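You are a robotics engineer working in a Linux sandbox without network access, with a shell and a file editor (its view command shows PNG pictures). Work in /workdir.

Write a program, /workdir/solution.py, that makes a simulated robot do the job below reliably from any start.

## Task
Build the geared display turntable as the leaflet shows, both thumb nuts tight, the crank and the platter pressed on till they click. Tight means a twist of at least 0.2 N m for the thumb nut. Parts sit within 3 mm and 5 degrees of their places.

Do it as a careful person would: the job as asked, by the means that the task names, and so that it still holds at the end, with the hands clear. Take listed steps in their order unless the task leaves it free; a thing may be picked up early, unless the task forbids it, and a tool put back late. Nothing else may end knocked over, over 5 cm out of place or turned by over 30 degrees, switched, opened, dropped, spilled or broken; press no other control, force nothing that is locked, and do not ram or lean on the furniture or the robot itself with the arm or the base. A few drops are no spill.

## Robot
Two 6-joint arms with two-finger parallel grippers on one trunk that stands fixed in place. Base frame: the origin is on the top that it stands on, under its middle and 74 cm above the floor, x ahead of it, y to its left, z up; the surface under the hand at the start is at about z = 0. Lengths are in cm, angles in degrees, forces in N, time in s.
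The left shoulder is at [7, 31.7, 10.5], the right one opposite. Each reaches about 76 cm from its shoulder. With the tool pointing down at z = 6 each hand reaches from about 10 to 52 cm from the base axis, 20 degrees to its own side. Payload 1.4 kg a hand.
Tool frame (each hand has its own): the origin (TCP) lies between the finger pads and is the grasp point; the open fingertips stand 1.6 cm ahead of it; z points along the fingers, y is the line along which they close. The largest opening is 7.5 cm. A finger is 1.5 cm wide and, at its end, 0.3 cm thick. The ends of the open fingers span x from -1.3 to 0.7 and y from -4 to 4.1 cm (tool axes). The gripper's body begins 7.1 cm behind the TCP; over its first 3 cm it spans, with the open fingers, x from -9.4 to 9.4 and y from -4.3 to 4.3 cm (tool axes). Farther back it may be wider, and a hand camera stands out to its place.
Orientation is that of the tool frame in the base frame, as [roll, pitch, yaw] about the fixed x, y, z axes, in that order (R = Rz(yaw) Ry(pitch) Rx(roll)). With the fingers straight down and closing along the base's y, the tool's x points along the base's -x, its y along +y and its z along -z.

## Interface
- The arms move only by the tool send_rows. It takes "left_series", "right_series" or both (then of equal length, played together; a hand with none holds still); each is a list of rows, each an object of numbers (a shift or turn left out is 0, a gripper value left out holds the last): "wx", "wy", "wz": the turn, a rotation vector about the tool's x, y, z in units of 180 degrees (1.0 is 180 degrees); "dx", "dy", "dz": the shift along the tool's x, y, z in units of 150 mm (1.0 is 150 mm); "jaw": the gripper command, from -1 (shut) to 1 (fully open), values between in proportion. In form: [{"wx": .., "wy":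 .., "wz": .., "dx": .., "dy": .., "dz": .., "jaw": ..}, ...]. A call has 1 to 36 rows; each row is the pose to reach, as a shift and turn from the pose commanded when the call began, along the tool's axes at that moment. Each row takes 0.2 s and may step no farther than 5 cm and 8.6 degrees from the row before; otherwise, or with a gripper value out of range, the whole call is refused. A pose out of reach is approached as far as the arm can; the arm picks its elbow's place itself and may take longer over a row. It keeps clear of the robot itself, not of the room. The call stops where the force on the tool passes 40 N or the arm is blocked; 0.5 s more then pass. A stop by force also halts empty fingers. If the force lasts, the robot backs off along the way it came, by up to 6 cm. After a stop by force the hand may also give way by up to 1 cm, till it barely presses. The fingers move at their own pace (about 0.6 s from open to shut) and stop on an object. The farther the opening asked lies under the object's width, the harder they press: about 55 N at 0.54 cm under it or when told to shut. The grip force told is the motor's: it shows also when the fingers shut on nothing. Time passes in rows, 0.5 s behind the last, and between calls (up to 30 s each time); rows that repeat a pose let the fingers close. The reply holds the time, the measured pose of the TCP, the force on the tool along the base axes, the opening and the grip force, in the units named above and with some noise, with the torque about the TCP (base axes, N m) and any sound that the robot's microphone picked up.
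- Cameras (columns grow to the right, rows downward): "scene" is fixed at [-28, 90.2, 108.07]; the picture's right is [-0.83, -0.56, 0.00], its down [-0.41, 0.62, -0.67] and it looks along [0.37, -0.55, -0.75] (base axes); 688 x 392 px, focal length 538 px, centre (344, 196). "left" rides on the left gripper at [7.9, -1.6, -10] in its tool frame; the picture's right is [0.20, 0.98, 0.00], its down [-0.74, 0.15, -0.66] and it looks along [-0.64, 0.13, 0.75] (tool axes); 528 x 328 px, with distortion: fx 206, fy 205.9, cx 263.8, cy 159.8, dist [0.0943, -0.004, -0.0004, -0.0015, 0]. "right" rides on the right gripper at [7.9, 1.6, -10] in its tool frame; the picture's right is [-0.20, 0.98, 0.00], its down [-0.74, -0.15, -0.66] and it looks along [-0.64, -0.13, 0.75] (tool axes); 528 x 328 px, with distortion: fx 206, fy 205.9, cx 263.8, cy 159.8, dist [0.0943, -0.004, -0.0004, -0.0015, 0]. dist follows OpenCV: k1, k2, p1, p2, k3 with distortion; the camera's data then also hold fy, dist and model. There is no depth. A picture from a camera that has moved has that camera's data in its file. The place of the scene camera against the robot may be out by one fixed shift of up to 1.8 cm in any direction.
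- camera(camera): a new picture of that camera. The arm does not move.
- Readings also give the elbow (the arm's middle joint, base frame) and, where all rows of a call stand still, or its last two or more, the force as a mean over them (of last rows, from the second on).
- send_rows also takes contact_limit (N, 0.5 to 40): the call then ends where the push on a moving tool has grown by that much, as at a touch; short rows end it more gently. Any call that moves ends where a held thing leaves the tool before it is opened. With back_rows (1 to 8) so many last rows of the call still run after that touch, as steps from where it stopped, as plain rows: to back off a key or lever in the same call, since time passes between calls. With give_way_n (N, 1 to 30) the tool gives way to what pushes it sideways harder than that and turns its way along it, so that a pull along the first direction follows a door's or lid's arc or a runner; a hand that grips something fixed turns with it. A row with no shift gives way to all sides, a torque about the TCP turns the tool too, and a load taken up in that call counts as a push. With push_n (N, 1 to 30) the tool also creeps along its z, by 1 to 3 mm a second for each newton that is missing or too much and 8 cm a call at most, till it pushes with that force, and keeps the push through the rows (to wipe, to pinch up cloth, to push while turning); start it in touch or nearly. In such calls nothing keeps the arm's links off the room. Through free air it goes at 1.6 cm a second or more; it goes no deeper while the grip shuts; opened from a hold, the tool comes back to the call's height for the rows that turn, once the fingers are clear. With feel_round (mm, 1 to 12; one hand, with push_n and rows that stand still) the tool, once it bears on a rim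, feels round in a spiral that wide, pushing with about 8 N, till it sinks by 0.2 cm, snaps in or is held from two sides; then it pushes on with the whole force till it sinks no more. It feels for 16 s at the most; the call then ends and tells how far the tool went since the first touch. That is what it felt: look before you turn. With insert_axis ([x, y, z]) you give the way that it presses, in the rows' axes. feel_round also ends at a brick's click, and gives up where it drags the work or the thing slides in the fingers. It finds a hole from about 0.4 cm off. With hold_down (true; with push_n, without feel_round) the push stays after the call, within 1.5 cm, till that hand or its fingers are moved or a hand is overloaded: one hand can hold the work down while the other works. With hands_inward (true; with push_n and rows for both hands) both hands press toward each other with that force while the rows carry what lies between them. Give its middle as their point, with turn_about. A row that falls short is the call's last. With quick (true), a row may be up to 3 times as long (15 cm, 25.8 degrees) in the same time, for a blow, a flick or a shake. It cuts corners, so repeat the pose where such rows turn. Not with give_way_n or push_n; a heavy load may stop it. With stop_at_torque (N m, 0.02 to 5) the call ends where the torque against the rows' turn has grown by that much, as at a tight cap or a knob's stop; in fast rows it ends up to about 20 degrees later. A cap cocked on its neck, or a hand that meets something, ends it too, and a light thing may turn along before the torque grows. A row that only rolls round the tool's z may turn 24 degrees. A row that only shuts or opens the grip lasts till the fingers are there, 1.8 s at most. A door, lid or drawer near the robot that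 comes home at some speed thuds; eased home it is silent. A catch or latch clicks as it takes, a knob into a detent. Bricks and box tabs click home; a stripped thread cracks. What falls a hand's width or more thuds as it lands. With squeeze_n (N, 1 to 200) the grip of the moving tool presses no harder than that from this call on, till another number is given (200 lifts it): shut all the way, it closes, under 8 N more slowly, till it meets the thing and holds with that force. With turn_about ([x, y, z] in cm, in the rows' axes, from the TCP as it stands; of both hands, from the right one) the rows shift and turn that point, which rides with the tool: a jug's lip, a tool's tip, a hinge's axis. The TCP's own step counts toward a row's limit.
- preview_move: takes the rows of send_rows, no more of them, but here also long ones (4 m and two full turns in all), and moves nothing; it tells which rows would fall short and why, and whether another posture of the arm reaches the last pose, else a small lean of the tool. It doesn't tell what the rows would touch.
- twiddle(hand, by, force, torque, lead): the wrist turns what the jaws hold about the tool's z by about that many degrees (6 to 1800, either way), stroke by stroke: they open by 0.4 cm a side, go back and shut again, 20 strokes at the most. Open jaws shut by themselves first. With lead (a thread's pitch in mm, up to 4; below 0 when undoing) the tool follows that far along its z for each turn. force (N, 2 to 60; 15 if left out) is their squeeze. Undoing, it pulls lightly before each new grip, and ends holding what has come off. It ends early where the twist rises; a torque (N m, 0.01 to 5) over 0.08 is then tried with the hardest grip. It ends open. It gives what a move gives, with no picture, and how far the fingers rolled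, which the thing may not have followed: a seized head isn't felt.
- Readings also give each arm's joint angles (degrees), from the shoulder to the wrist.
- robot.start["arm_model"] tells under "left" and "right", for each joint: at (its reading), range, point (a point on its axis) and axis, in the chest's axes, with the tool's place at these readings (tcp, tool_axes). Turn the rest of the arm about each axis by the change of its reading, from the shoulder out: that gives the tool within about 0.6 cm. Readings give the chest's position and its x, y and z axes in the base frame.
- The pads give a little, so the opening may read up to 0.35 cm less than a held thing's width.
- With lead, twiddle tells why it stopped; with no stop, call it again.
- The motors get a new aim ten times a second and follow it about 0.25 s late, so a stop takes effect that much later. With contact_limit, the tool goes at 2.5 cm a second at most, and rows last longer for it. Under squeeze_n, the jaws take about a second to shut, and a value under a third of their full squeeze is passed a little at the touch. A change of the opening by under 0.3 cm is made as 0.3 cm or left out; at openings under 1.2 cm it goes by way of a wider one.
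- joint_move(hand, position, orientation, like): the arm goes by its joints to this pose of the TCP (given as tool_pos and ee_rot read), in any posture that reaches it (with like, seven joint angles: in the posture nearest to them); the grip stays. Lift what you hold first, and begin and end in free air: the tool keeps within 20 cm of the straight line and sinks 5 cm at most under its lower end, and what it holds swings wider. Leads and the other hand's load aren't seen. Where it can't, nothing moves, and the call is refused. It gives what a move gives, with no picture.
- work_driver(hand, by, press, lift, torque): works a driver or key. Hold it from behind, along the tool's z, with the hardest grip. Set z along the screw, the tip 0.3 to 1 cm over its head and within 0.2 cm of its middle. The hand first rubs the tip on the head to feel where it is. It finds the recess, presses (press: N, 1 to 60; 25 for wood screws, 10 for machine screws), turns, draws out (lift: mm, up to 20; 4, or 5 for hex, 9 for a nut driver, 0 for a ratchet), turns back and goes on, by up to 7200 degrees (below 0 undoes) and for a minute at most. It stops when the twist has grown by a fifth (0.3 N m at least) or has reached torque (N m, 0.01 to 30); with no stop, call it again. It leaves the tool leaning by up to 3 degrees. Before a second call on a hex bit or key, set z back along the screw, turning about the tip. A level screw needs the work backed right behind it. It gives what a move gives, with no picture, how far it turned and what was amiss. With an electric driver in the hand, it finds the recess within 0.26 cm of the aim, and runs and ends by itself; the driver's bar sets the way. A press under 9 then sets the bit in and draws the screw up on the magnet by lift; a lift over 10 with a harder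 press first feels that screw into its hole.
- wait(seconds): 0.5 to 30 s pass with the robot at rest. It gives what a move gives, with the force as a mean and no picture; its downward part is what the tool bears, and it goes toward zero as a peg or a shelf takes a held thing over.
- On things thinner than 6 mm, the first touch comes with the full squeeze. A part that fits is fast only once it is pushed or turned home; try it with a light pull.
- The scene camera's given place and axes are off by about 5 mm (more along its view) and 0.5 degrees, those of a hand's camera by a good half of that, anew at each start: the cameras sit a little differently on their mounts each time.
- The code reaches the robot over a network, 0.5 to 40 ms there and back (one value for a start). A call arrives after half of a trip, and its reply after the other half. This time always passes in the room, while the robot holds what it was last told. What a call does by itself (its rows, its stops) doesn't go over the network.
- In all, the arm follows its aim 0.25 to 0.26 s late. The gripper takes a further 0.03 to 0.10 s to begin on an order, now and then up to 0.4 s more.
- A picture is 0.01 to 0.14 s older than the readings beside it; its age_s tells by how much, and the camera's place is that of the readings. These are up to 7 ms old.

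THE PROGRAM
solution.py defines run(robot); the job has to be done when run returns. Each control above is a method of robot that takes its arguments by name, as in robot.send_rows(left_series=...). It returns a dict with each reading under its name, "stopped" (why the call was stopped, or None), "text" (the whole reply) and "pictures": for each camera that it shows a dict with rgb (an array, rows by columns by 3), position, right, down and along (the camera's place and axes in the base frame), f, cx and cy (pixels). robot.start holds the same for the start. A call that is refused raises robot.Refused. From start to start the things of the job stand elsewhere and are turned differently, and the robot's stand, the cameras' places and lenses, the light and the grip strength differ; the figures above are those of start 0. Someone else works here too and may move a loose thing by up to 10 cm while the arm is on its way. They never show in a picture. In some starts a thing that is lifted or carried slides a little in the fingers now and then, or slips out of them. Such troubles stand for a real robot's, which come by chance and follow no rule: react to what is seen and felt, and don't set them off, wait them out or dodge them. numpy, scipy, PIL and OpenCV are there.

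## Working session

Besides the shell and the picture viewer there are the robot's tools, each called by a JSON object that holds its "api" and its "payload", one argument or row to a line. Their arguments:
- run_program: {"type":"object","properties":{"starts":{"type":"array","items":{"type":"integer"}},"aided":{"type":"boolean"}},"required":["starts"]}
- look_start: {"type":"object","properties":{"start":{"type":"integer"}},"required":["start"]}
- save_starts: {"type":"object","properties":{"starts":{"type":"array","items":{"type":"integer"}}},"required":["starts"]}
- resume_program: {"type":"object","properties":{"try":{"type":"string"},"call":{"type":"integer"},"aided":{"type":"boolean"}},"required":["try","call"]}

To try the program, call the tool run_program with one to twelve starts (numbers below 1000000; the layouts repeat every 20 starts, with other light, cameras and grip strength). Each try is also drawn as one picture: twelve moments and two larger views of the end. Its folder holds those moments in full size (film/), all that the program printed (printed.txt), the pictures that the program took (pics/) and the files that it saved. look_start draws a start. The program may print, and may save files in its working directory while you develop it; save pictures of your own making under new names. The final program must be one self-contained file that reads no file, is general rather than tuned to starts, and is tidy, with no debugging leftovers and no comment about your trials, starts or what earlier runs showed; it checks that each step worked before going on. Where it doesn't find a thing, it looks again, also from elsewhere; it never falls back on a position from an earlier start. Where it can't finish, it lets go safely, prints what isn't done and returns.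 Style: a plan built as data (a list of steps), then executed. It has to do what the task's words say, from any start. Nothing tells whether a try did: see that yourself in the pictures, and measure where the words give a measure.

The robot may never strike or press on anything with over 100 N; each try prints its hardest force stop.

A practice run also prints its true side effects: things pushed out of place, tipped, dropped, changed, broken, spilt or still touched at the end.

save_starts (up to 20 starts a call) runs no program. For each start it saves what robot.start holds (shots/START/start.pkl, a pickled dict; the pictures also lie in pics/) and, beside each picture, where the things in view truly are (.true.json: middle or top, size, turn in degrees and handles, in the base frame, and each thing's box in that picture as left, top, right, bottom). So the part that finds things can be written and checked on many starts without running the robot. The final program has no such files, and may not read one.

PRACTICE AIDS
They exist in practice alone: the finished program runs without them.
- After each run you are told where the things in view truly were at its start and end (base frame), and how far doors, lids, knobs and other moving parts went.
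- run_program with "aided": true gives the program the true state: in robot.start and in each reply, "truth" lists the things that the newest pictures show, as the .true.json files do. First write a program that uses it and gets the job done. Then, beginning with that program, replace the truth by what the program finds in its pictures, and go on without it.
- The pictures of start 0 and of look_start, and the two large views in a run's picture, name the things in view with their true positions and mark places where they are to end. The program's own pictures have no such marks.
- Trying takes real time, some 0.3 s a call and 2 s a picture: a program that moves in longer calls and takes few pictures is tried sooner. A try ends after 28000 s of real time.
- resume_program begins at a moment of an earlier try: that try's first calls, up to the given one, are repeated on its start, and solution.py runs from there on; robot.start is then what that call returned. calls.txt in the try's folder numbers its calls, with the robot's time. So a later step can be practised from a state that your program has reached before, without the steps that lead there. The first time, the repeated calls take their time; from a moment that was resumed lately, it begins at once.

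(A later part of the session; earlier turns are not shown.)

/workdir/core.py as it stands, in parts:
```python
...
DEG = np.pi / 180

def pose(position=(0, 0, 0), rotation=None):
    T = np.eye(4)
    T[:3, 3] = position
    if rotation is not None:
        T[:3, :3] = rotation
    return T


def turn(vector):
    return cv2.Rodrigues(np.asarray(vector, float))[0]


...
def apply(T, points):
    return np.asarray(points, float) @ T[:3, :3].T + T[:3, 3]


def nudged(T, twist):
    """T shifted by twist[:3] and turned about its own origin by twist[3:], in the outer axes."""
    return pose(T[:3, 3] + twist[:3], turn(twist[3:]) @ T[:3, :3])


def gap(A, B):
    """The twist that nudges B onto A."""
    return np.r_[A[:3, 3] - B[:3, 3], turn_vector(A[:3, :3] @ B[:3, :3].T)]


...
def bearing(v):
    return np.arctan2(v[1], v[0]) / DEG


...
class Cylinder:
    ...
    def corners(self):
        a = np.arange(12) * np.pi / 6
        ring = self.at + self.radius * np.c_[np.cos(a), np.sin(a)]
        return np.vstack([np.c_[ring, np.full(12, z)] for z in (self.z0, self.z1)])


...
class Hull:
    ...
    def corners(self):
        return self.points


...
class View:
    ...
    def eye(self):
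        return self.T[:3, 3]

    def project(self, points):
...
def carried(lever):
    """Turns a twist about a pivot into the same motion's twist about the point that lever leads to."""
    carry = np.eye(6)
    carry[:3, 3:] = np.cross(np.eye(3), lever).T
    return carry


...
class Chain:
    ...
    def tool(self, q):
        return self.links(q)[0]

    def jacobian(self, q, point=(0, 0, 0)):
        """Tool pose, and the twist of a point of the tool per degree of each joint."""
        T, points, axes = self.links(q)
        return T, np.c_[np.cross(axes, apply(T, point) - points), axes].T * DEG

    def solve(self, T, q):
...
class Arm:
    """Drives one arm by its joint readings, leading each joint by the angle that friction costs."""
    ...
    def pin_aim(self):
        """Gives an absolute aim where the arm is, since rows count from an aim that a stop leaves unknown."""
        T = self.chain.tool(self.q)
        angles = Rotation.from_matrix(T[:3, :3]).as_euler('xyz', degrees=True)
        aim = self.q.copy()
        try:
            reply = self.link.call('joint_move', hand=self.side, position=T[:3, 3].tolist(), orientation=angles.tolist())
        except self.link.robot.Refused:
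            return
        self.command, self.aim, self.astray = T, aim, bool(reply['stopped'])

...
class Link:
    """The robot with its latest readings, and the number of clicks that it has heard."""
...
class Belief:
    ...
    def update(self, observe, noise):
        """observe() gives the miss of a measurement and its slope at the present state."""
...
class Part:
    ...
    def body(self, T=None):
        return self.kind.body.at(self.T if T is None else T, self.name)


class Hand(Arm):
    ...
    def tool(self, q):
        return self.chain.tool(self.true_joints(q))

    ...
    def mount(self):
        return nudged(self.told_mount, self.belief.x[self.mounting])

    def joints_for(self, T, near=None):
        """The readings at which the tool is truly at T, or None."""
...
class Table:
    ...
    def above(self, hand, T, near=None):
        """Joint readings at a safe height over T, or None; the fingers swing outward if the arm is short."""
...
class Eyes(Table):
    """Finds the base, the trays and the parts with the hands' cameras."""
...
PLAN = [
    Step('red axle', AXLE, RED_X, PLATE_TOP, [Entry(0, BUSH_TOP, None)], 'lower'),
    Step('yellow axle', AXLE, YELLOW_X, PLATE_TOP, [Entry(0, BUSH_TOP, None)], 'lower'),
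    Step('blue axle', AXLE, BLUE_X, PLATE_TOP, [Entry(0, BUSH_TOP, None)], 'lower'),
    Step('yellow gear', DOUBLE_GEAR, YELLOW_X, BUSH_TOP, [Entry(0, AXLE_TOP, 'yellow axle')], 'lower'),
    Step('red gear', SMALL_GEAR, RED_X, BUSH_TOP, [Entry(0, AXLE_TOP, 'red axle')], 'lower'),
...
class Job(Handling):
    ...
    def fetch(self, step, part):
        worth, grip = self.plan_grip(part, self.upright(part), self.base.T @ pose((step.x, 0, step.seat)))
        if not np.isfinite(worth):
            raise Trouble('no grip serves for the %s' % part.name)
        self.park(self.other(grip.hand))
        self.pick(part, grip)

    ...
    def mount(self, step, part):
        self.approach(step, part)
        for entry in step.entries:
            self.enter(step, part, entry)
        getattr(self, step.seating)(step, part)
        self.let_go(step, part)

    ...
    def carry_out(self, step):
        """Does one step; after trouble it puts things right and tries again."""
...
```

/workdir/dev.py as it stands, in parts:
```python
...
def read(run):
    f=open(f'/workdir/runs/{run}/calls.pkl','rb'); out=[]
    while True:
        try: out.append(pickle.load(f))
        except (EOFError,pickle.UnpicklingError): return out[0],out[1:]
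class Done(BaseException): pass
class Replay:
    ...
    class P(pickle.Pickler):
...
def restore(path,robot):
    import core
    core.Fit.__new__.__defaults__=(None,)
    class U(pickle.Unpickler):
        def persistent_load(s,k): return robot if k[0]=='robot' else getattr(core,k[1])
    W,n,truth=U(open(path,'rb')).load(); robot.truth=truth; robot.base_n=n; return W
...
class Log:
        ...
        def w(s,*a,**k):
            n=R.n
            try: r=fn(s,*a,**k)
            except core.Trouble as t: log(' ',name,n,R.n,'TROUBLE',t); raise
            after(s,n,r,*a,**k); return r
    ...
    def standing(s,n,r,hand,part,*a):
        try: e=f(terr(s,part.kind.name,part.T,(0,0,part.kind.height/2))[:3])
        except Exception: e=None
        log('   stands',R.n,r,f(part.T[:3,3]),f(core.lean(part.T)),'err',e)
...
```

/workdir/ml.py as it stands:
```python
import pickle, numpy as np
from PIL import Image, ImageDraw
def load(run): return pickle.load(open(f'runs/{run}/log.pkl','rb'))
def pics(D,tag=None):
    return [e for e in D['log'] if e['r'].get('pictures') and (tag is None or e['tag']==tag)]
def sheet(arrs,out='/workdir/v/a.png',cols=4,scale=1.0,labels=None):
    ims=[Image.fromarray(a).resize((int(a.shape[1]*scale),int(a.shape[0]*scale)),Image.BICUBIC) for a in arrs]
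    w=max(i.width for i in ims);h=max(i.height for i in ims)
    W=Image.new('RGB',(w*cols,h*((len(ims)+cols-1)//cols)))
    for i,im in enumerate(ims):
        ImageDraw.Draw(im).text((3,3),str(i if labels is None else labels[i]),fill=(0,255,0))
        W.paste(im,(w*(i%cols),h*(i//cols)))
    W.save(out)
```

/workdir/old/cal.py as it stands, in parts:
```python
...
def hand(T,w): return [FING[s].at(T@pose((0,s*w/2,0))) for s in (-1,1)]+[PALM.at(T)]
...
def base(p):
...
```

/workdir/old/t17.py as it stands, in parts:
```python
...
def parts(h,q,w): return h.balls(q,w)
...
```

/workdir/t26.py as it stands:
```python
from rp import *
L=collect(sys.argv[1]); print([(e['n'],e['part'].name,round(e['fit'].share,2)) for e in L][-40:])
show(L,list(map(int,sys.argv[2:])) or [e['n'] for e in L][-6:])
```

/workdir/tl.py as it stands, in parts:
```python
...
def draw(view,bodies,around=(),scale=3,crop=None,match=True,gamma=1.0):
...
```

```bash
cd /workdir && cat runs/026_start41/log.txt | head -40; grep -A30 "STEP 1" runs/026_start45/log.txt | head -40
```

```text
surveyed 54 []
STEP 0 red axle 54 237 50
  grip 12.0 ('left', [0.0, 0.0, 2.6], 0, -14.94, -65.51)
   stands 56 True [23.21, 25.26, 0.71] 0.42 err [-0.0, 0.45, -0.15]
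   stands 58 True [23.19, 25.16, 0.68] 0.44 err [-0.02, 0.36, -0.18]
   stands 60 True [23.06, 25.07, 0.68] 0.93 err [-0.17, 0.29, -0.18]
  pick 54 65 0.46
  post 67 False [25.05, -42.97, 13.21]
   held 69 1 0.73 [-4.56, -0.15, 4.75] 1.68 err [0.01, 0.11, 0.09] tilt 0.0 [-0.03, 0.03, 3.97] *
   held 75 1 0.75 [-4.55, -0.27, 3.31] 1.76 err [0.03, -0.01, 0.05] tilt 0.0 [-0.04, 0.01, 3.96] 
   held 82 1 0.73 [-4.49, -0.12, 2.6] 0.6 err [-0.02, 0.03, 0.14] tilt 1.0 [-0.04, 0.01, 3.96] 
   held 88 1 0.75 [-4.43, -0.03, 2.61] 0.51 err [0.01, 0.02, 0.05] tilt 1.0 [-0.04, 0.01, 3.97] 
   held 92 1 0.73 [-4.46, -0.04, 2.61] 0.55 err [-0.02, 0.01, 0.05] tilt 1.0 [-0.05, 0.01, 3.96] 
  refit_held 97 97 TROUBLE the red axle is not seen in the fingers
  enter 73 97 TROUBLE the red axle is not seen in the fingers
  post 104 False [25.02, -42.91, 13.12]
   held 106 1 0.75 [-4.54, 0.1, 4.66] 1.55 err [0.04, 0.04, 0.1] tilt 0.0 [-0.04, 0.02, 3.92] *
   held 111 1 0.73 [-4.5, -0.17, 3.09] 1.1 err [-0.02, 0.09, 0.13] tilt 0.0 [-0.03, 0.01, 3.93] 
   held 117 1 0.73 [-4.5, -0.14, 2.62] 0.53 err [-0.01, 0.1, 0.16] tilt 1.0 [-0.04, 0.01, 3.93] 
   held 120 1 0.68 [-4.5, -0.14, 2.64] 0.48 err [-0.01, 0.1, 0.18] tilt 1.0 [-0.04, 0.01, 3.92] 
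   held 124 1 0.73 [-4.48, -0.12, 2.64] 0.48 err [-0.02, 0.03, 0.18] tilt 1.0 [-0.04, 0.01, 3.92] 
  refit_held 129 129 TROUBLE the red axle is not seen in the fingers
  enter 109 129 TROUBLE the red axle is not seen in the fingers
  post 136 False [25.04, -42.96, 13.15]
   held 138 1 0.73 [-4.56, 0.16, 4.49] 1.11 err [0.03, 0.08, 0.13] tilt 0.0 [-0.02, 0.01, 3.91] *
   held 142 1 0.76 [-4.51, -0.25, 3.28] 1.59 err [-0.02, 0.03, 0.22] tilt 0.0 [-0.03, 0.01, 3.9] 
   held 149 1 0.70 [-4.54, -0.09, 2.67] 0.9 err [0.01, 0.04, 0.21] tilt 0.0 [-0.02, 0.01, 3.9] 
   held 152 1 0.73 [-4.5, -0.09, 2.66] 0.94 err [-0.04, 0.07, 0.2] tilt 0.0 [-0.02, 0.01, 3.91] 
  refit_held 156 156 TROUBLE the red axle is not seen in the fingers
  enter 140 156 TROUBLE the red axle is not seen in the fingers
Traceback (most recent call last):
  File "/workdir/dev.py", line 103, in main
    W.carry_out(core.PLAN[k])
    ~~~~~~~~~~~^^^^^^^^^^^^^^
  File "/workdir/core.py", line 2141, in carry_out
    raise Trouble('the %s could not be fitted' % step.name)
core.Trouble: the red axle could not be fitted

STEP 1 yellow axle 112 341 62
  grip 12.0 ('left', [0.0, 0.0, 2.6], 0, -38.71, -63.32)
   stands 115 True [21.88, 17.25, 0.79] 0.2 err [-0.43, 0.75, -0.07]
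   stands 117 True [21.88, 17.25, 0.79] 0.47 err [-0.42, 0.73, -0.07]
   stands 119 True [21.87, 17.22, 0.8] 0.44 err [-0.43, 0.71, -0.06]
  pick 113 122 0.48
  post 124 False [24.96, -42.86, 13.36]
   held 126 1 0.82 [-0.47, 0.15, 4.62] 0.4 err [-0.04, -0.03, 0.16] tilt 0.0 [0.03, 0.04, 4.03] *
   held 135 1 0.73 [-0.42, 0.2, 2.99] 0.84 err [0.01, 0.01, 0.13] tilt 1.0 [0.06, 0.03, 4.03] 
   held 141 1 0.74 [-0.61, 0.11, 2.84] 0.74 err [0.01, 0.04, 0.08] tilt 1.0 [0.04, 0.03, 4.01] 
   held 144 1 0.73 [-0.58, 0.09, 2.71] 0.55 err [0.04, 0.02, 0.15] tilt 0.0 [0.03, 0.03, 4.01] 
   held 147 1 0.72 [-0.55, 0.08, 2.6] 0.31 err [-0.04, 0.01, 0.14] tilt 0.0 [0.03, 0.03, 4.01] 
  refit_held 153 153 TROUBLE the yellow axle is not seen in the fingers
  enter 133 153 TROUBLE the yellow axle is not seen in the fingers
  post 160 False [24.99, -43.0, 13.42]
   held 162 1 0.73 [-0.41, -0.05, 4.4] 0.39 err [-0.02, -0.0, 0.24] tilt 0.0 [0.04, 0.01, 3.94] *
   held 168 1 0.79 [-0.62, 0.13, 3.03] 0.99 err [0.02, 0.05, 0.27] tilt 1.0 [0.05, 0.03, 3.92] 
   held 172 1 0.80 [-0.6, 0.09, 2.75] 0.77 err [0.03, 0.02, 0.19] tilt 1.0 [0.06, 0.02, 3.93] 
   held 175 1 0.78 [-0.56, 0.06, 2.56] 0.43 err [-0.04, -0.0, 0.2] tilt 1.0 [0.06, 0.03, 3.93] 
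   held 180 1 0.63 [-0.47, 0.0, 1.75] 0.59 err [0.01, 0.06, 0.19] tilt 0.0 [0.04, 0.01, 3.92] 
  enter 166 180 [-0.47, 0.0, 1.75] 0.59 err [0.01, 0.06, 0.19] tilt 0.0
  refit_held 188 188 TROUBLE the yellow axle is not seen in the fingers
  lower 180 188 TROUBLE the yellow axle is not seen in the fingers
  post 195 False [24.97, -43.04, 13.42]
   held 197 1 0.76 [-0.51, -0.03, 4.7] 0.51 err [-0.02, 0.03, 0.24] tilt 0.0 [0.05, 0.02, 3.91] *
   held 201 1 0.82 [-0.56, 0.12, 2.97] 0.58 err [-0.04, 0.05, 0.21] tilt 1.0 [0.08, 0.03, 3.91] 
   held 208 1 0.80 [-0.52, 0.12, 2.53] 0.14 err [0.0, -0.03, 0.27] tilt 1.0 [0.07, 0.03, 3.91] 
   held 218 1 0.82 [-0.51, -0.02, 2.57] 0.27 err [-0.01, 0.03, 0.21] tilt 0.0 [0.07, 0.03, 3.91] 
   held 224 1 0.81 [-0.54, -0.0, 2.58] 0.26 err [-0.04, 0.05, 0.22] tilt 0.0 [0.07, 0.03, 3.91] 
   held 229 1 0.59 [-0.47, -0.0, 1.77] 1.0 err [0.01, 0.07, 0.21] tilt 1.0 [0.05, 0.0, 3.91] 
  enter 199 229 [-0.47, -0.0, 1.77] 1.0 err [0.01, 0.07, 0.21] tilt 1.0
```

```bash
cd /workdir && cat >> dev.py <<'EOF'
def at(run,k):
    """the job as it stood at step k of a run, on a replay of that run"""
    R=Replay(run); W=restore(f'/workdir/runs/{run}/state{k}.pkl',R); R.n=R.base_n; return W,R
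EOF
cat > t29.py <<'EOF'
from tl import *
import dev,traceback,sys
for run,k in (('026_start40',8),('026_start43',8),('026_start44',0),('026_start48',8)):
    W,R=dev.at(run,k); step=PLAN[k]; part=W.parts[k]
    try: W.fetch(step,part); W.mount(step,part)
    except Trouble as t:
        tb=t.__traceback__; fr=[]
        while tb: fr.append(tb.tb_frame); tb=tb.tb_next
        print(run,[(x.f_code.co_name,x.f_lineno) for x in fr[1:]])
        L=fr[-1].f_locals; hand=L['hand']; print({k:v for k,v in L.items() if k in('q','k','count','start','goal')}); print(L['T'][:3,3],bearing(L['T'][:3,1]),'now',hand.q)
        print('direct',hand.joints_for(L['T']),'above',W.above(hand,L['T']))
print(hand.chain.range.T)
EOF
python t29.py
```

```text
026_start40 [('fetch', 1975), ('pick', 1732), ('go', 1278), ('route', 1253), ('line', 1213)]
{'start': array([ 72.39,  41.14,  45.81,  76.54,  89.  , -22.64]), 'q': None, 'count': 4, 'k': 4}
[ 21.58 -12.52   7.19] -2.246522764896325 now [45.28 20.57 93.16 66.27 88.2  -2.61]
direct None above [ 72.39  41.14  45.81  76.54  89.   -22.64]
026_start43 [('mount', 2100), ('approach', 1981), ('go', 1278), ('route', 1253), ('line', 1213)]
{'start': array([ 69.1 ,  30.31,  62.99,  74.47,  90.78, -20.24]), 'q': array([ 68.88,  48.73,  39.2 ,  93.89,  90.19, -20.39]), 'count': 3, 'k': 3}
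[22.33  8.98 10.6 ] -178.88481085946046 now [ 40.36  -6.91 130.54  58.29  89.77 -50.56]
direct [ 68.88  48.73  39.2   93.89  90.19 -20.39] above [ 69.1   30.31  62.99  74.47  90.78 -20.24]
026_start44 [('mount', 2100), ('approach', 1981), ('go', 1278), ('route', 1253), ('line', 1213)]
{'start': array([52.51, 36.17, 55.82, 73.14, 88.6 , 98.21]), 'q': array([52.96, 57.67, 26.6 , 94.84, 89.92, 98.5 ]), 'count': 3, 'k': 3}
[ 32.75 -11.43   8.5 ] 137.74102589300338 now [ 31.86  -7.82 125.73  62.12  89.72  -1.42]
direct [52.96 57.67 26.6  94.84 89.92 98.5 ] above [52.51 36.17 55.82 73.14 88.6  98.21]
026_start48 [('mount', 2100), ('approach', 1981), ('go', 1278), ('route', 1253), ('line', 1213)]
{'start': array([47.85, 26.57, 70.41, 72.32, 89.52, 54.61]), 'q': array([48.35, 42.52, 51.08, 89.61, 90.84, 54.95]), 'count': 3, 'k': 3}
[30.44  4.52 10.6 ] 83.52843027540767 now [ 38.59 -12.5  134.8   61.28  90.82 -47.91]
direct [48.35 42.52 51.08 89.61 90.84 54.95] above [47.85 26.57 70.41 72.32 89.52 54.61]
[[-148.  -88.    2.  -88.    2. -118.]
 [ 173.  118.  175.   88.  178.  118.]]
```

```bash
cd /workdir && cat t21.py | head -60; grep -h "post" runs/026_start4*/log.txt | awk '{print $3}' | sort | uniq -c; for s in 40 41 42 43 44 45 46 48; do echo $s $(grep "post" runs/026_start$s/log.txt | awk '{print substr($3,1,1)}' | tr -d '\n'); done
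```

```text
from t20 import *
def setup(k):
    W,T=world(k)
    def setf(f,t): W.belief.x[f.state]=(*t['centre'][:2],t['yaw']); f.known=True
    setf(W.base,T['turntable base']); setf(W.trays['left'],T['gear tray']); setf(W.trays['right'],T['platter tray'])
    L=[]
    for fn in glob.glob(f'shots/{k}/pics/*.true.json'):
        for t in json.load(open(fn))['things']:
            if not any(u['name']==t['name'] and np.linalg.norm(np.subtract(u['centre'],t['centre']))<.5 for u in L): L.append(t)
    for t in L:
        for nm,kind in(('bridge',BRIDGE),('thumb nut',NUT),('hand crank',CRANK),('platter',PLATTER)):
            if t['name']==nm:
                p=Part(nm+str(len(W.parts)),kind); p.put(P(t,1.4 if kind is BRIDGE else t['centre'][2]-kind.height/2),W.trays['right']); W.parts.append(p)
    for kind,x,z in[(AXLE,RED_X,1),(AXLE,YELLOW_X,1),(AXLE,BLUE_X,1),(DOUBLE_GEAR,YELLOW_X,2.25),(SMALL_GEAR,RED_X,2.3),(TALL_GEAR,BLUE_X,2.3),(SPACER,-STUD_X,1.7),(SPACER,STUD_X,1.7)]:
        p=Part(kind.name+str(len(W.parts)),kind); p.carrier=W.base; p.local=pose((x,0,z)); p.fitted=True; W.parts.append(p)
    return W,T
if __name__=='__main__':
  for k in range(20):
    W,T=setup(k); out=[]
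    for p in sorted(W.parts,key=lambda p:[BRIDGE,NUT,CRANK,PLATTER,p.kind].index(p.kind)):
        if p.fitted: continue
        seats={BRIDGE:[(0,4.2)],NUT:[(-8.8,4.7),(8.8,4.7)],CRANK:[(RED_X,5.2)],PLATTER:[(BLUE_X,6.2)]}[p.kind]
        for x,z in seats:
            t=time.time(); w,g=W.plan_grip(p,p.T,W.base.T@pose((x,0,z)),*([(0,)] if p.kind is NUT else []))
            out.append(f"{p.kind.name[:3]} {w:.1f} "+('' if g is None or w<-99 else f"{g.hand.side[0]}{g.pitch}"+(f" a{g.point[0]} sk{wrapped(g.taking-bearing(p.T[:3,0]),180):.0f}" if p.kind is BRIDGE else '')))
        if p.kind is BRIDGE: p.carrier=W.base; p.local=pose((0,0,4.2))
    print(k,' | '.join(out))
      6 False
     51 True
40 TTTTTTTT
41 FFF
42 TTTTTTTTTTTTT
43 TTTTTTTT
44
45 TFFF
46 TTTTTTTTTTTTT
48 TTTTTTTT
```

```bash
cd /workdir && grep -v "held\|stands" runs/026_start46/log.txt | sed -n '/STEP 8/,$p' | cut -c1-170; grep -h "enter\|lower" runs/026_start4[0238]/log.txt | awk '{print $1,$3-$2}' | sort | awk '{a[$1]=a[$1]" "$2} END{for(k in a) print k,a[k]}'
```

```text
STEP 8 bridge 468 1043 175
  grip 11.89 ('right', [-2.4, 0.0, -0.3], 0, 84.4, 170.67)
  pick 470 479 2.52
  grip 11.9 ('right', [-2.4, 0.0, -0.3], 0, 82.74, 170.65)
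  pick 494 504 2.52
  post 507 True [35.75, 27.27, 11.73]
  enter 514 545 [0.02, -0.01, 6.82] 0.58 err [0.02, -0.01, 0.17] tilt 1.0
  enter 545 577 [-0.08, 0.03, 5.67] 0.66 err [0.04, -0.06, 0.12] tilt 1.0
  enter 577 602 [-0.02, -0.05, 5.18] 1.28 err [0.08, -0.03, 0.13] tilt 1.0
  lower 602 608 [0.03, -0.11, 4.21] 0.79 err [0.01, -0.0, 0.06] tilt 1.0
  let_go 608 613 [0.01, -0.09, 4.22] 1.02 err [-0.01, 0.02, 0.08] tilt 0.0
STEP 9 first thumb nut 613 1296 229
  grip 10.61 ('left', [0.0, 0.0, 0.45], 0, 27.14, -15.01)
  pick 616 636 2.49
  grip 10.54 ('left', [0.0, 0.0, 0.45], 0, -166.15, -15.0)
  pick 653 674 2.46
  post 678 True [19.23, -2.57, 7.61]
  enter 682 704 [-8.88, 0.03, 5.27] 1.94 err [-0.05, -0.01, 0.07] tilt 0.0
  start_thread 704 707 [-8.88, 0.03, 5.26] 2.41 err [-0.04, -0.01, 0.07] tilt 0.0
  let_go 707 712 [-8.85, 0.1, 5.25] 2.02 err [-0.02, 0.07, 0.05] tilt 0.0
  strokes left 10 [29.99, -150.01]
  tighten 797 804 True
  screw 712 805 [-8.8, 0.0, 4.68] 0.0 err [0.01, -0.02, 0.08] tilt 0.0
STEP 10 second thumb nut 805 1862 288
  grip 11.35 ('left', [0.0, 0.0, 0.45], 0, -59.08, -4.75)
  pick 805 816 2.46
  post 819 True [21.4, -3.11, 12.4]
  enter 824 848 [8.89, 0.0, 5.25] 0.7 err [0.06, 0.13, 0.05] tilt 0.0
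  start_thread 848 852 [8.9, 0.01, 5.2] 0.76 err [0.08, 0.13, 0.0] tilt 0.0
  let_go 852 857 [8.87, 0.04, 5.2] 1.44 err [0.06, 0.17, 0.01] tilt 0.0
  strokes left 10 [55.24, -124.76]
  tighten 928 935 False
  tighten 940 955 True
  screw 857 956 [8.8, 0.0, 4.66] 0.0 err [-0.03, 0.12, 0.06] tilt 0.0
STEP 11 crank 956 2493 341
  grip 9.54 ('right', [0.0, 0.0, 0.3], 10, 30.34, 43.47)
  pick 957 968 3.44
  post 971 True [31.64, 32.03, 8.75]
  enter 986 1109 [-4.54, -0.15, 5.45] 0.83 err [0.08, -0.04, 0.13] tilt 2.0
  press 1109 1123 [-4.73, -0.1, 5.2] 0.74 err [-0.09, -0.09, -0.03] tilt 1.0
  let_go 1123 1128 [-4.66, -0.14, 5.47] 1.38 err [-0.09, -0.16, 0.24] tilt 0.0
STEP 12 platter 1128 2803 400
  grip 10.33 ('right', [0.0, 0.0, 1.8], 20, 17.98, 63.83)
  pick 1128 1140 1.26
  post 1143 True [20.6, 31.59, 16.93]
  enter 1156 1204 [3.39, -0.33, 6.89] 0.75 err [-0.1, -0.15, -0.11] tilt 1.0
  press 1204 1223 [3.26, -0.06, 6.4] 0.67 err [-0.19, -0.08, -0.0] tilt 1.0
  let_go 1223 1228 [3.37, -0.12, 6.55] 0.22 err [-0.08, -0.06, 0.15] tilt 0.0
enter  11 12 12 13 14 15 15 15 15 15 15 17 18 18 19 19 20 20 21 22 22 23 24 24 24 26 27 27 29 29 30 30 31 31 31 31 31 32 32
lower  14 4 4 4 4 4 4 4 4 4 4 4 4 4 5 5 5 5 5 5 5 5 5 5 5 5 5 6 6 6 6 6 7
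```

```bash
cd /workdir && sed -n '/STEP 11/,$p' runs/026_start46/log.txt | cut -c1-130; python - <<'EOF'
import dev,numpy as np
s,c=dev.read('026_start46')
for a,b,nm,side in ((476,492,'bridge','right'),(632,650,'thumb nut','left')):
  for n in range(a,b):
    name,kw,r=c[n-1]
    print(n,name,len(kw.get(side+'_series',[])),r.get(side+'_tool_pos'),r.get(side+'_grip_width'),(r['stopped'] or '')[:20],r.get('heard'),[(t['centre'],t['yaw'],t['tilt']) for t in r.get('truth') or [] if t['name']==nm and name=='camera'])
EOF
```

```text
STEP 11 crank 956 2493 341
  grip 9.54 ('right', [0.0, 0.0, 0.3], 10, 30.34, 43.47)
   stands 959 True [35.31, -13.07, 0.37] 2.2 err [-0.34, -0.17, -0.15]
   stands 961 True [35.3, -13.04, 0.41] 1.18 err [-0.38, -0.14, -0.12]
   stands 963 True [35.28, -13.01, 0.42] 0.6 err [-0.41, -0.1, -0.1]
  pick 957 968 3.44
  post 971 True [31.64, 32.03, 8.75]
   held 973 2 0.62 [-4.84, -0.21, 8.25] 0.63 err [0.0, -0.04, 0.13] tilt 0.0 [0.11, -0.04, 1.83] *
   held 988 2 0.62 [-4.86, -0.0, 6.74] 1.89 err [0.01, -0.09, 0.21] tilt 2.0 [0.13, -0.03, 1.81] 
   held 999 2 0.65 [-4.39, 0.13, 6.4] 1.86 err [-0.05, -0.01, 0.17] tilt 2.0 [0.12, -0.02, 1.83] 
   held 1013 2 0.65 [-4.71, 0.1, 6.33] 1.7 err [0.05, -0.08, 0.11] tilt 2.0 [0.11, -0.03, 1.83] 
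   held 1027 2 0.64 [-4.88, 0.06, 6.36] 1.32 err [-0.02, -0.02, 0.13] tilt 2.0 [0.12, -0.03, 1.82] 
   held 1046 2 0.63 [-5.03, 0.06, 6.16] 1.58 err [0.05, -0.08, 0.13] tilt 2.0 [0.11, -0.03, 1.82] 
   held 1049 2 0.67 [-5.07, -0.04, 6.45] 1.39 err [-0.0, -0.08, 0.12] tilt 2.0 [0.11, -0.03, 1.82] 
   held 1064 2 0.65 [-4.56, -0.06, 6.11] 1.38 err [0.06, -0.03, 0.09] tilt 2.0 [0.11, -0.03, 1.82] 
   held 1078 2 0.61 [-5.18, 0.05, 6.33] 1.29 err [-0.01, -0.07, 0.11] tilt 2.0 [0.12, -0.03, 1.81] 
   held 1093 2 0.65 [-4.22, 0.0, 6.58] 2.18 err [-0.0, -0.07, 0.15] tilt 3.0 [0.11, -0.02, 1.83] 
   held 1109 2 0.64 [-4.54, -0.15, 5.45] 0.83 err [0.08, -0.04, 0.13] tilt 2.0 [0.1, -0.05, 1.83] *
  enter 986 1109 [-4.54, -0.15, 5.45] 0.83 err [0.08, -0.04, 0.13] tilt 2.0
  press 1109 1123 [-4.73, -0.1, 5.2] 0.74 err [-0.09, -0.09, -0.03] tilt 1.0
  let_go 1123 1128 [-4.66, -0.14, 5.47] 1.38 err [-0.09, -0.16, 0.24] tilt 0.0
STEP 12 platter 1128 2803 400
  grip 10.33 ('right', [0.0, 0.0, 1.8], 20, 17.98, 63.83)
   stands 1130 True [32.52, -21.57, 0.38] 0.6 err [-0.48, -0.15, -0.12]
   stands 1132 True [32.51, -21.56, 0.4] 0.61 err [-0.49, -0.14, -0.1]
   stands 1134 True [32.46, -21.54, 0.37] 0.49 err [-0.54, -0.12, -0.13]
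  pick 1128 1140 1.26
  post 1143 True [20.6, 31.59, 16.93]
   held 1145 2 0.47 [3.34, -0.04, 9.28] 1.22 err [-0.02, -0.0, -0.32] tilt 1.0 [0.88, -0.02, 3.82] *
   held 1158 2 0.47 [3.48, 0.13, 8.34] 1.78 err [0.01, 0.04, -0.36] tilt 1.0 [0.87, -0.03, 3.84] 
   held 1170 2 0.50 [3.54, -0.03, 7.44] 1.03 err [-0.06, 0.1, -0.36] tilt 1.0 [0.86, -0.03, 3.84] 
   held 1179 2 0.50 [3.5, -0.0, 7.46] 1.03 err [-0.08, 0.03, -0.34] tilt 1.0 [0.85, -0.02, 3.85] 
   held 1190 2 0.51 [3.48, 0.01, 7.46] 1.0 err [-0.0, 0.06, -0.34] tilt 1.0 [0.85, -0.02, 3.85] 
   held 1204 2 0.51 [3.39, -0.33, 6.89] 0.75 err [-0.1, -0.15, -0.11] tilt 1.0 [0.86, -0.01, 3.81] 
  enter 1156 1204 [3.39, -0.33, 6.89] 0.75 err [-0.1, -0.15, -0.11] tilt 1.0
  press 1204 1223 [3.26, -0.06, 6.4] 0.67 err [-0.19, -0.08, -0.0] tilt 1.0
  let_go 1223 1228 [3.37, -0.12, 6.55] 0.22 err [-0.08, -0.06, 0.15] tilt 0.0
476 camera 0 None None  None [([22.2, -15.0, 1.7], -96.0, 0)]
477 send_rows 2 [22.23, -11.92, 2.59] 4.0  None []
478 send_rows 3 [22.22, -11.93, 2.59] 2.52  None []
479 send_rows 6 [22.28, -11.81, 4.23] 2.52  None []
480 send_rows 25 [22.41, -11.82, 10.86] 0.0 stopped in row 4 (ri None []
481 send_rows 0 [22.4, -11.87, 10.83] 0.0  None []
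482 send_rows 0 [22.4, -11.87, 10.83] 0.0  None []
483 send_rows 0 [22.4, -11.87, 10.83] 0.0  None []
484 send_rows 2 [22.42, -11.9, 10.82] 0.0  None []
485 send_rows 2 [22.4, -11.88, 10.83] 4.0  None []
486 send_rows 4 [22.42, -11.92, 13.43] 4.0  None []
487 send_rows 3 [22.45, -11.93, 13.41] 4.0  None []
488 joint_move 0 [22.45, -11.92, 13.41] 4.0  None []
489 send_rows 12 [16.12, -18.7, 17.0] 7.5  None []
490 camera 0 None None  None [([22.7, -14.4, 1.7], -99.0, 0)]
491 send_rows 19 [21.79, -21.94, 16.84] 7.5  None []
632 send_rows 2 [28.6, -13.05, 3.16] 3.98  None []
633 send_rows 2 [28.24, -12.58, 2.66] 3.98  None []
634 send_rows 2 [28.16, -12.71, 2.62] 3.98  None []
635 send_rows 3 [28.19, -12.83, 2.63] 2.49  None []
636 send_rows 7 [28.66, -12.72, 4.69] 2.49  None []
637 send_rows 24 [27.67, -9.81, 13.52] 0.0 stopped in row 8 (le None []
638 send_rows 2 [27.68, -9.82, 13.52] 0.0  None []
639 send_rows 2 [27.69, -9.82, 13.53] 4.0  None []
640 send_rows 3 [27.69, -9.83, 13.53] 4.0  None []
641 send_rows 0 [27.69, -9.83, 13.54] 4.0  None []
642 send_rows 0 [27.7, -9.83, 13.54] 4.0  None []
643 send_rows 0 [27.71, -9.83, 13.55] 4.0  None []
644 send_rows 3 [27.71, -9.83, 13.55] 4.0  None []
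645 joint_move 0 [27.68, -9.85, 13.56] 4.0  None []
646 send_rows 28 [25.06, 43.31, 13.22] 4.0  None []
647 send_rows 0 [25.03, 43.31, 13.19] 4.0  None []
648 camera 0 None None  None [([28.8, -7.2, 1.2], -96.0, 0), ([29.7, -12.2, 1.2], -112.0, 0)]
649 send_rows 0 [25.01, 43.31, 13.18] 4.0  None []
```

```bash
cd /workdir && cat > t30.py <<'EOF'
from tl import *
import dev,sys
run,k,a,b=sys.argv[1],*map(int,sys.argv[2:5])
W,R=dev.at(run,k); step=PLAN[k]; part=W.parts[k]
cor=Arm.correction
def correction(s,goal,point,tol):
    st,miss=cor(s,goal,point,tol)
    if a<=R.n<=b:
        J=s.chain.jacobian(s.q,point)[1]; e=J@(goal-s.q)
        print(R.n,'q',s.q,'dq',goal-s.q,'e',e[:3],'step',st,round(miss,1))
        if R.n==a: print(J[:3]); print(s.trail)
    if R.n>b: raise dev.Done()
    return st,miss
Arm.correction=correction
try: W.carry_out(step)
except dev.Done: pass
EOF
python t30.py 026_start46 11 1014 1040
```

```text
1014 q [73.4  42.71 54.   71.09 94.72 32.6 ] dq [-0.33  1.63 -3.    2.44  0.28 -0.3 ] e [ 0.36 -0.13  0.05] step [ 0.    0.    0.    0.    1.03 -0.56] 7.7
[[-0.79 -0.02 -0.12 -0.13  0.31 -0.05]
 [ 0.22 -0.06 -0.39 -0.44 -0.09  0.06]
 [ 0.   -0.78 -0.47 -0.03 -0.02  0.  ]]
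[[-0.44 -0.95 -2.   -0.82 -0.36 -0.19]
 [ 0.09  1.65  0.2   0.69  1.2   0.62]]
1015 q [73.65 42.69 54.02 71.12 95.7  32.61] dq [-0.58  1.65 -3.02  2.41 -0.7  -0.31] e [ 0.25 -0.08  0.06] step [-0.5   0.    0.    0.   -0.49 -0.25] 5.4
1016 q [73.39 42.7  54.05 71.05 94.72 32.6 ] dq [-0.32  1.64 -3.05  2.49  0.28 -0.3 ] e [ 0.35 -0.12  0.06] step [ 0.    0.    0.    0.    1.01 -0.58] 7.6
1017 q [73.67 42.7  54.01 71.11 95.64 32.18] dq [-0.6   1.64 -3.01  2.42 -0.64  0.12] e [ 0.27 -0.07  0.06] step [-0.53  0.    0.    0.   -0.48  0.  ] 5.6
1018 q [73.41 42.69 54.07 71.07 94.77 32.21] dq [-0.34  1.65 -3.07  2.46  0.23  0.09] e [ 0.34 -0.09  0.06] step [0.   0.   0.   0.   1.05 0.  ] 7.1
1019 q [73.6  42.67 54.08 71.09 95.49 32.29] dq [-0.53  1.67 -3.08  2.45 -0.49  0.  ] e [ 0.27 -0.06  0.06] step [-0.34  0.    0.    0.    0.    0.  ] 5.6
1020 q [73.37 42.68 54.09 71.11 95.4  32.18] dq [-0.3   1.66 -3.09  2.43 -0.4   0.11] e [0.11 0.   0.08] step [0.   0.   0.   0.   0.38 0.34] 2.5
1021 q [73.55 42.66 54.09 71.11 95.54 32.71] dq [-0.48  1.68 -3.09  2.42 -0.54 -0.41] e [ 0.24 -0.05  0.07] step [-0.3  0.   0.   0.   0.   0. ] 5.0
1022 q [73.4  42.66 54.08 71.11 95.41 32.69] dq [-0.33  1.68 -3.08  2.42 -0.41 -0.4 ] e [ 0.16 -0.04  0.06] step [0.   0.   0.   0.   0.48 0.  ] 3.5
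1023 q [73.62 42.65 54.08 71.1  96.03 32.69] dq [-0.55  1.69 -3.08  2.43 -1.03 -0.4 ] e [ 0.14 -0.04  0.05] step [-0.45  0.    0.    0.   -0.68  0.  ] 3.2
1024 q [73.38 42.64 54.14 71.03 94.99 32.73] dq [-0.31  1.7  -3.14  2.5   0.01 -0.43] e [ 0.27 -0.08  0.06] step [ 0.    0.    0.    0.    0.78 -0.31] 5.8
1027 q [73.57 42.67 54.08 71.09 95.32 32.67] dq [-0.48  1.53 -2.75  2.11 -0.08 -0.48] e [ 0.39 -0.08  0.03] step [-0.49  0.    0.    0.    0.    0.  ] 5.8
1028 q [73.36 42.6  54.2  71.01 95.33 32.67] dq [-0.28  1.6  -2.87  2.19 -0.08 -0.47] e [ 0.23 -0.03  0.03] step [-0.3   0.    0.    0.    0.    0.18] 3.4
1029 q [73.34 42.62 54.18 71.06 95.34 32.81] dq [-0.26  1.58 -2.85  2.15 -0.1  -0.61] e [ 0.22 -0.02  0.03] step [0.   0.   0.   0.   0.68 0.22] 3.3
1030 q [73.51 42.61 54.17 71.06 95.72 33.29] dq [-0.42  1.59 -2.84  2.15 -0.48 -1.09] e [ 0.26 -0.06  0.02] step [-0.32  0.    0.    0.    0.    0.  ] 3.9
1031 q [73.33 42.6  54.6  70.79 95.68 33.25] dq [-0.24  1.59 -3.27  2.41 -0.44 -1.05] e [0.14 0.04 0.22] step [ 0.   -0.24  0.    0.    0.43  0.41] 2.6
1032 q [73.52 42.14 54.52 70.88 95.88 33.76] dq [-0.43  2.05 -3.18  2.32 -0.64 -1.56] e [ 0.24 -0.04 -0.18] step [-0.32  0.27  0.    0.    0.    0.25] 4.0
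1033 q [73.37 42.21 54.72 70.63 95.8  34.08] dq [-0.29  1.99 -3.39  2.58 -0.56 -1.89] e [ 0.16 -0.06 -0.04] step [ 0.    0.    0.    0.    0.4  -0.48] 2.9
1034 q [73.57 42.18 54.81 70.63 96.21 33.98] dq [-0.48  2.02 -3.48  2.57 -0.97 -1.78] e [ 0.19 -0.03 -0.02] step [-0.39  0.    0.    0.   -0.39  0.  ] 3.1
1035 q [73.32 42.17 54.86 70.57 95.28 34.02] dq [-0.23  2.02 -3.53  2.64 -0.04 -1.82] e [ 0.28 -0.07 -0.01] step [ 0.    0.    0.    0.    0.83 -0.16] 4.4
1036 q [73.47 42.19 54.81 70.61 95.67 33.99] dq [-0.38  2.   -3.48  2.6  -0.43 -1.79] e [ 0.28 -0.06 -0.01] step [-0.35  0.    0.    0.    0.    0.  ] 4.3
1037 q [73.32 42.14 54.86 70.6  95.54 34.02] dq [-0.23  2.05 -3.52  2.61 -0.3  -1.82] e [ 0.21 -0.03 -0.03] step [0.   0.   0.   0.   0.61 0.  ] 3.3
1038 q [73.53 42.16 54.79 70.62 96.17 34.06] dq [-0.44  2.04 -3.46  2.58 -0.93 -1.86] e [ 0.17 -0.04 -0.05] step [-0.34  0.    0.    0.   -0.37 -0.17] 2.9
```

```bash
cd /workdir && cat > t31.py <<'EOF'
from tl import *
import dev,sys,pickle
run=sys.argv[1]
s,c=dev.read(run)
# open-loop reconstruction of the commanded poses
class Rb: start=s
L=Link(Rb); arms={h:Arm(L,h) for h in('left','right')}
rec={h:[] for h in arms}
for n,(name,kw,r) in enumerate(c,1):
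    q0={h:a.q.copy() for h,a in arms.items()}
    if 'clock' in r:
        L.reading.update(r); [a.read() for a in arms.values()]
    for h,a in arms.items():
        if name=='joint_move' and kw['hand']==h:
            a.command=pose(kw['position'],Rotation.from_euler('xyz',kw['orientation'],degrees=True).as_matrix())
            g=gap(a.chain.tool(a.q),a.command); print(n,h,'joint_move: measured-asked',g[:3],g[3:]/DEG,a.q-q0[h],r['text'][:150].replace('\n',' '))
            rec[h].append((n,None,a.chain.tool(a.q),a.command))
        if name=='send_rows' and h+'_series' in kw:
            rows=kw[h+'_series']; P=[a.command@pose(np.array([w['dx'],w['dy'],w['dz']])*15,turn(np.array([w['wx'],w['wy'],w['wz']])*np.pi)) for w in rows]
            if r['stopped']: a.command=a.chain.tool(a.q); print(n,h,r['stopped']); continue
            a.command=P[-1]
            if len(P)>6:
                A=[a.chain.solve(T,a.q) for T in (P[-1],P[-4],P[-5])]
                if all(x is not None for x in A):
                    d=A[0]-A[2]; rec[h].append((n,np.where(abs(d)>1.5,np.sign(d),0),A[0],a.q.copy()))
pickle.dump(rec,open('v/rec.pkl','wb'))
for h,a in arms.items():
    seg=[[]]
    for e in rec[h]:
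        if e[1] is None: seg.append([])
        else: seg[-1].append(e)
    for S in seg:
        if len(S)<4: continue
        rows=[];y=[]
        for n,sg,aim,q in S:
            T,J=a.chain.jacobian(aim); M=np.linalg.solve(J,carried(T[:3,3]-(25,0,10)))
            for j in np.flatnonzero(sg): rows.append(np.r_[M[j],np.eye(6)[j]*sg[j]]); y.append(aim[j]-q[j])
        rows=np.array(rows);y=np.array(y); x=np.linalg.lstsq(rows,y,rcond=None)[0]
        print(h,S[0][0],S[-1][0],len(y),'D',x[:3],x[3:6]/DEG,'fr',x[6:],'rms',np.std(y-rows@x).round(2))
EOF
python t31.py 026_start46; python t31.py 026_start42
```

```text
480 right stopped in row 4 (right hand): the held thing left the tool; the commanded pose is now the measured one
488 right joint_move: measured-asked [0.01 0.01 0.  ] [ 0.05 -0.08  0.01] [ 0.02 -0.06  0.04 -0.07  0.03  0.01] clock: 814.8 left_tool_pos: [25.1, 43.17, 13.55] left_ee_rot: [178.2, 12.0, -144.7] left_force: [-1.7, -0.8, -1.0] left_ft_torque: [0.02, -0.01, -0.04
637 left stopped in row 8 (left hand): the held thing left the tool; the commanded pose is now the measured one
645 left joint_move: measured-asked [-0.03 -0.02  0.01] [-0.01 -0.01 -0.02] [ 0.05 -0.01 -0.01  0.    0.01  0.03] clock: 1033.0 left_tool_pos: [27.68, -9.85, 13.56] left_ee_rot: [-169.2, -0.3, -153.9] left_force: [0.0, 0.6, 0.5] left_ft_torque: [0.0, -0.02, 0.01] 
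left 1 636 122 D [0.11 0.03 0.05] [ 0.07 -0.32 -0.02] fr [0.35 0.85 0.88 0.75 0.52 0.56] rms 0.29
left 646 1205 155 D [ 0.08 -0.05  0.07] [-0.13 -0.05  0.03] fr [0.31 0.83 0.91 0.78 0.96 0.79] rms 0.24
right 2 471 68 D [0.1  0.08 0.17] [ 0.19 -0.27  0.01] fr [0.41 0.67 0.89 0.65 0.88 0.65] rms 0.18
right 489 1229 61 D [0.62 0.02 0.03] [-0.2  -0.99 -0.38] fr [0.48 0.62 1.03 0.81 1.07 0.49] rms 0.34
left 1 967 141 D [ 0.08 -0.06  0.03] [-0.12 -0.    0.05] fr [0.3  0.65 0.89 0.73 0.72 0.48] rms 0.23
right 2 986 230 D [ 0.11  0.07 -0.01] [ 0.12 -0.05 -0.14] fr [0.47 0.81 0.91 0.7  0.64 0.87] rms 0.25
```

```bash
cd /workdir && cat > rp.py <<'EOF'
"""replay a step of a run with the present core; collects the fits"""
from tl import *
import dev,sys,core
def collect(run,k,upto=10**9):
    W,R=dev.at(run,k); out=[]; orig=core.Eyes.fit_part
    def fit_part(s,part,views,T,root,thorough=True,slip=None):
        fit=orig(s,part,views,T,root,thorough,slip); out.append(dict(n=R.n,part=part,views=[copy.copy(v) for v in views],T0=T,root=root,fit=fit,base=s.base.T,around=s.standing(but=part),W=s,truth=list(R.truth),slip=slip))
        return fit
    core.Eyes.fit_part=fit_part; R.calls=R.calls[:upto]
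    try: W.carry_out(PLAN[k])
    except (dev.Done,core.Trouble) as e: print('done',e)
    finally: core.Eyes.fit_part=orig
    return out
def show(L,ns,size=300,cols=4,pad=12,gamma=.8):
    ims=[];lab=[]
    for e in L:
        if e['n'] in ns:
            for v in e['views']:
                b=e['part'].body(e['fit'].T if v is e['views'][-1] else nudged(e['fit'].T,e['fit'].slip)); p=v.project(apply(b.T,np.vstack([s.corners() for s in b.solids])))
                lo=np.maximum(p.min(0)-pad,0).astype(int); hi=np.minimum(p.max(0)+pad,v.size).astype(int)
                if (hi-lo).min()<4: continue
                ims.append(draw(v,[b],e['around'],min(7,max(1,int(size/(hi-lo).max()))),(*lo,*hi),gamma=gamma)); lab.append(f"{e['n']} {v.hand.side} {e['fit'].share:.2f}/{e['fit'].found:.0f}")
    sheet(ims,cols=cols,labels=lab)
if __name__=='__main__':
    ns=list(map(int,sys.argv[3:])); L=collect(sys.argv[1],int(sys.argv[2]),max(ns) if ns else 10**9)
    print([(e['n'],e['part'].name[:6],round(float(e['fit'].share),2),round(float(e['fit'].found))) for e in L][-30:])
    if ns: show(L,ns,400)
EOF
rm t26.py; python rp.py 026_start46 12 1134 1145 1190
```

```text
done 
[(1130, 'platte', 0.78, 94), (1132, 'platte', 0.8, 95), (1134, 'platte', 0.72, 81), (1145, 'platte', 0.47, 99), (1145, 'platte', 0.46, 95), (1158, 'platte', 0.47, 99), (1158, 'platte', 0.47, 100), (1158, 'blue g', 0.68, 85), (1170, 'platte', 0.5, 105), (1170, 'platte', 0.52, 107), (1179, 'platte', 0.5, 105), (1179, 'platte', 0.51, 107), (1190, 'platte', 0.51, 108), (1190, 'platte', 0.51, 109)]
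```

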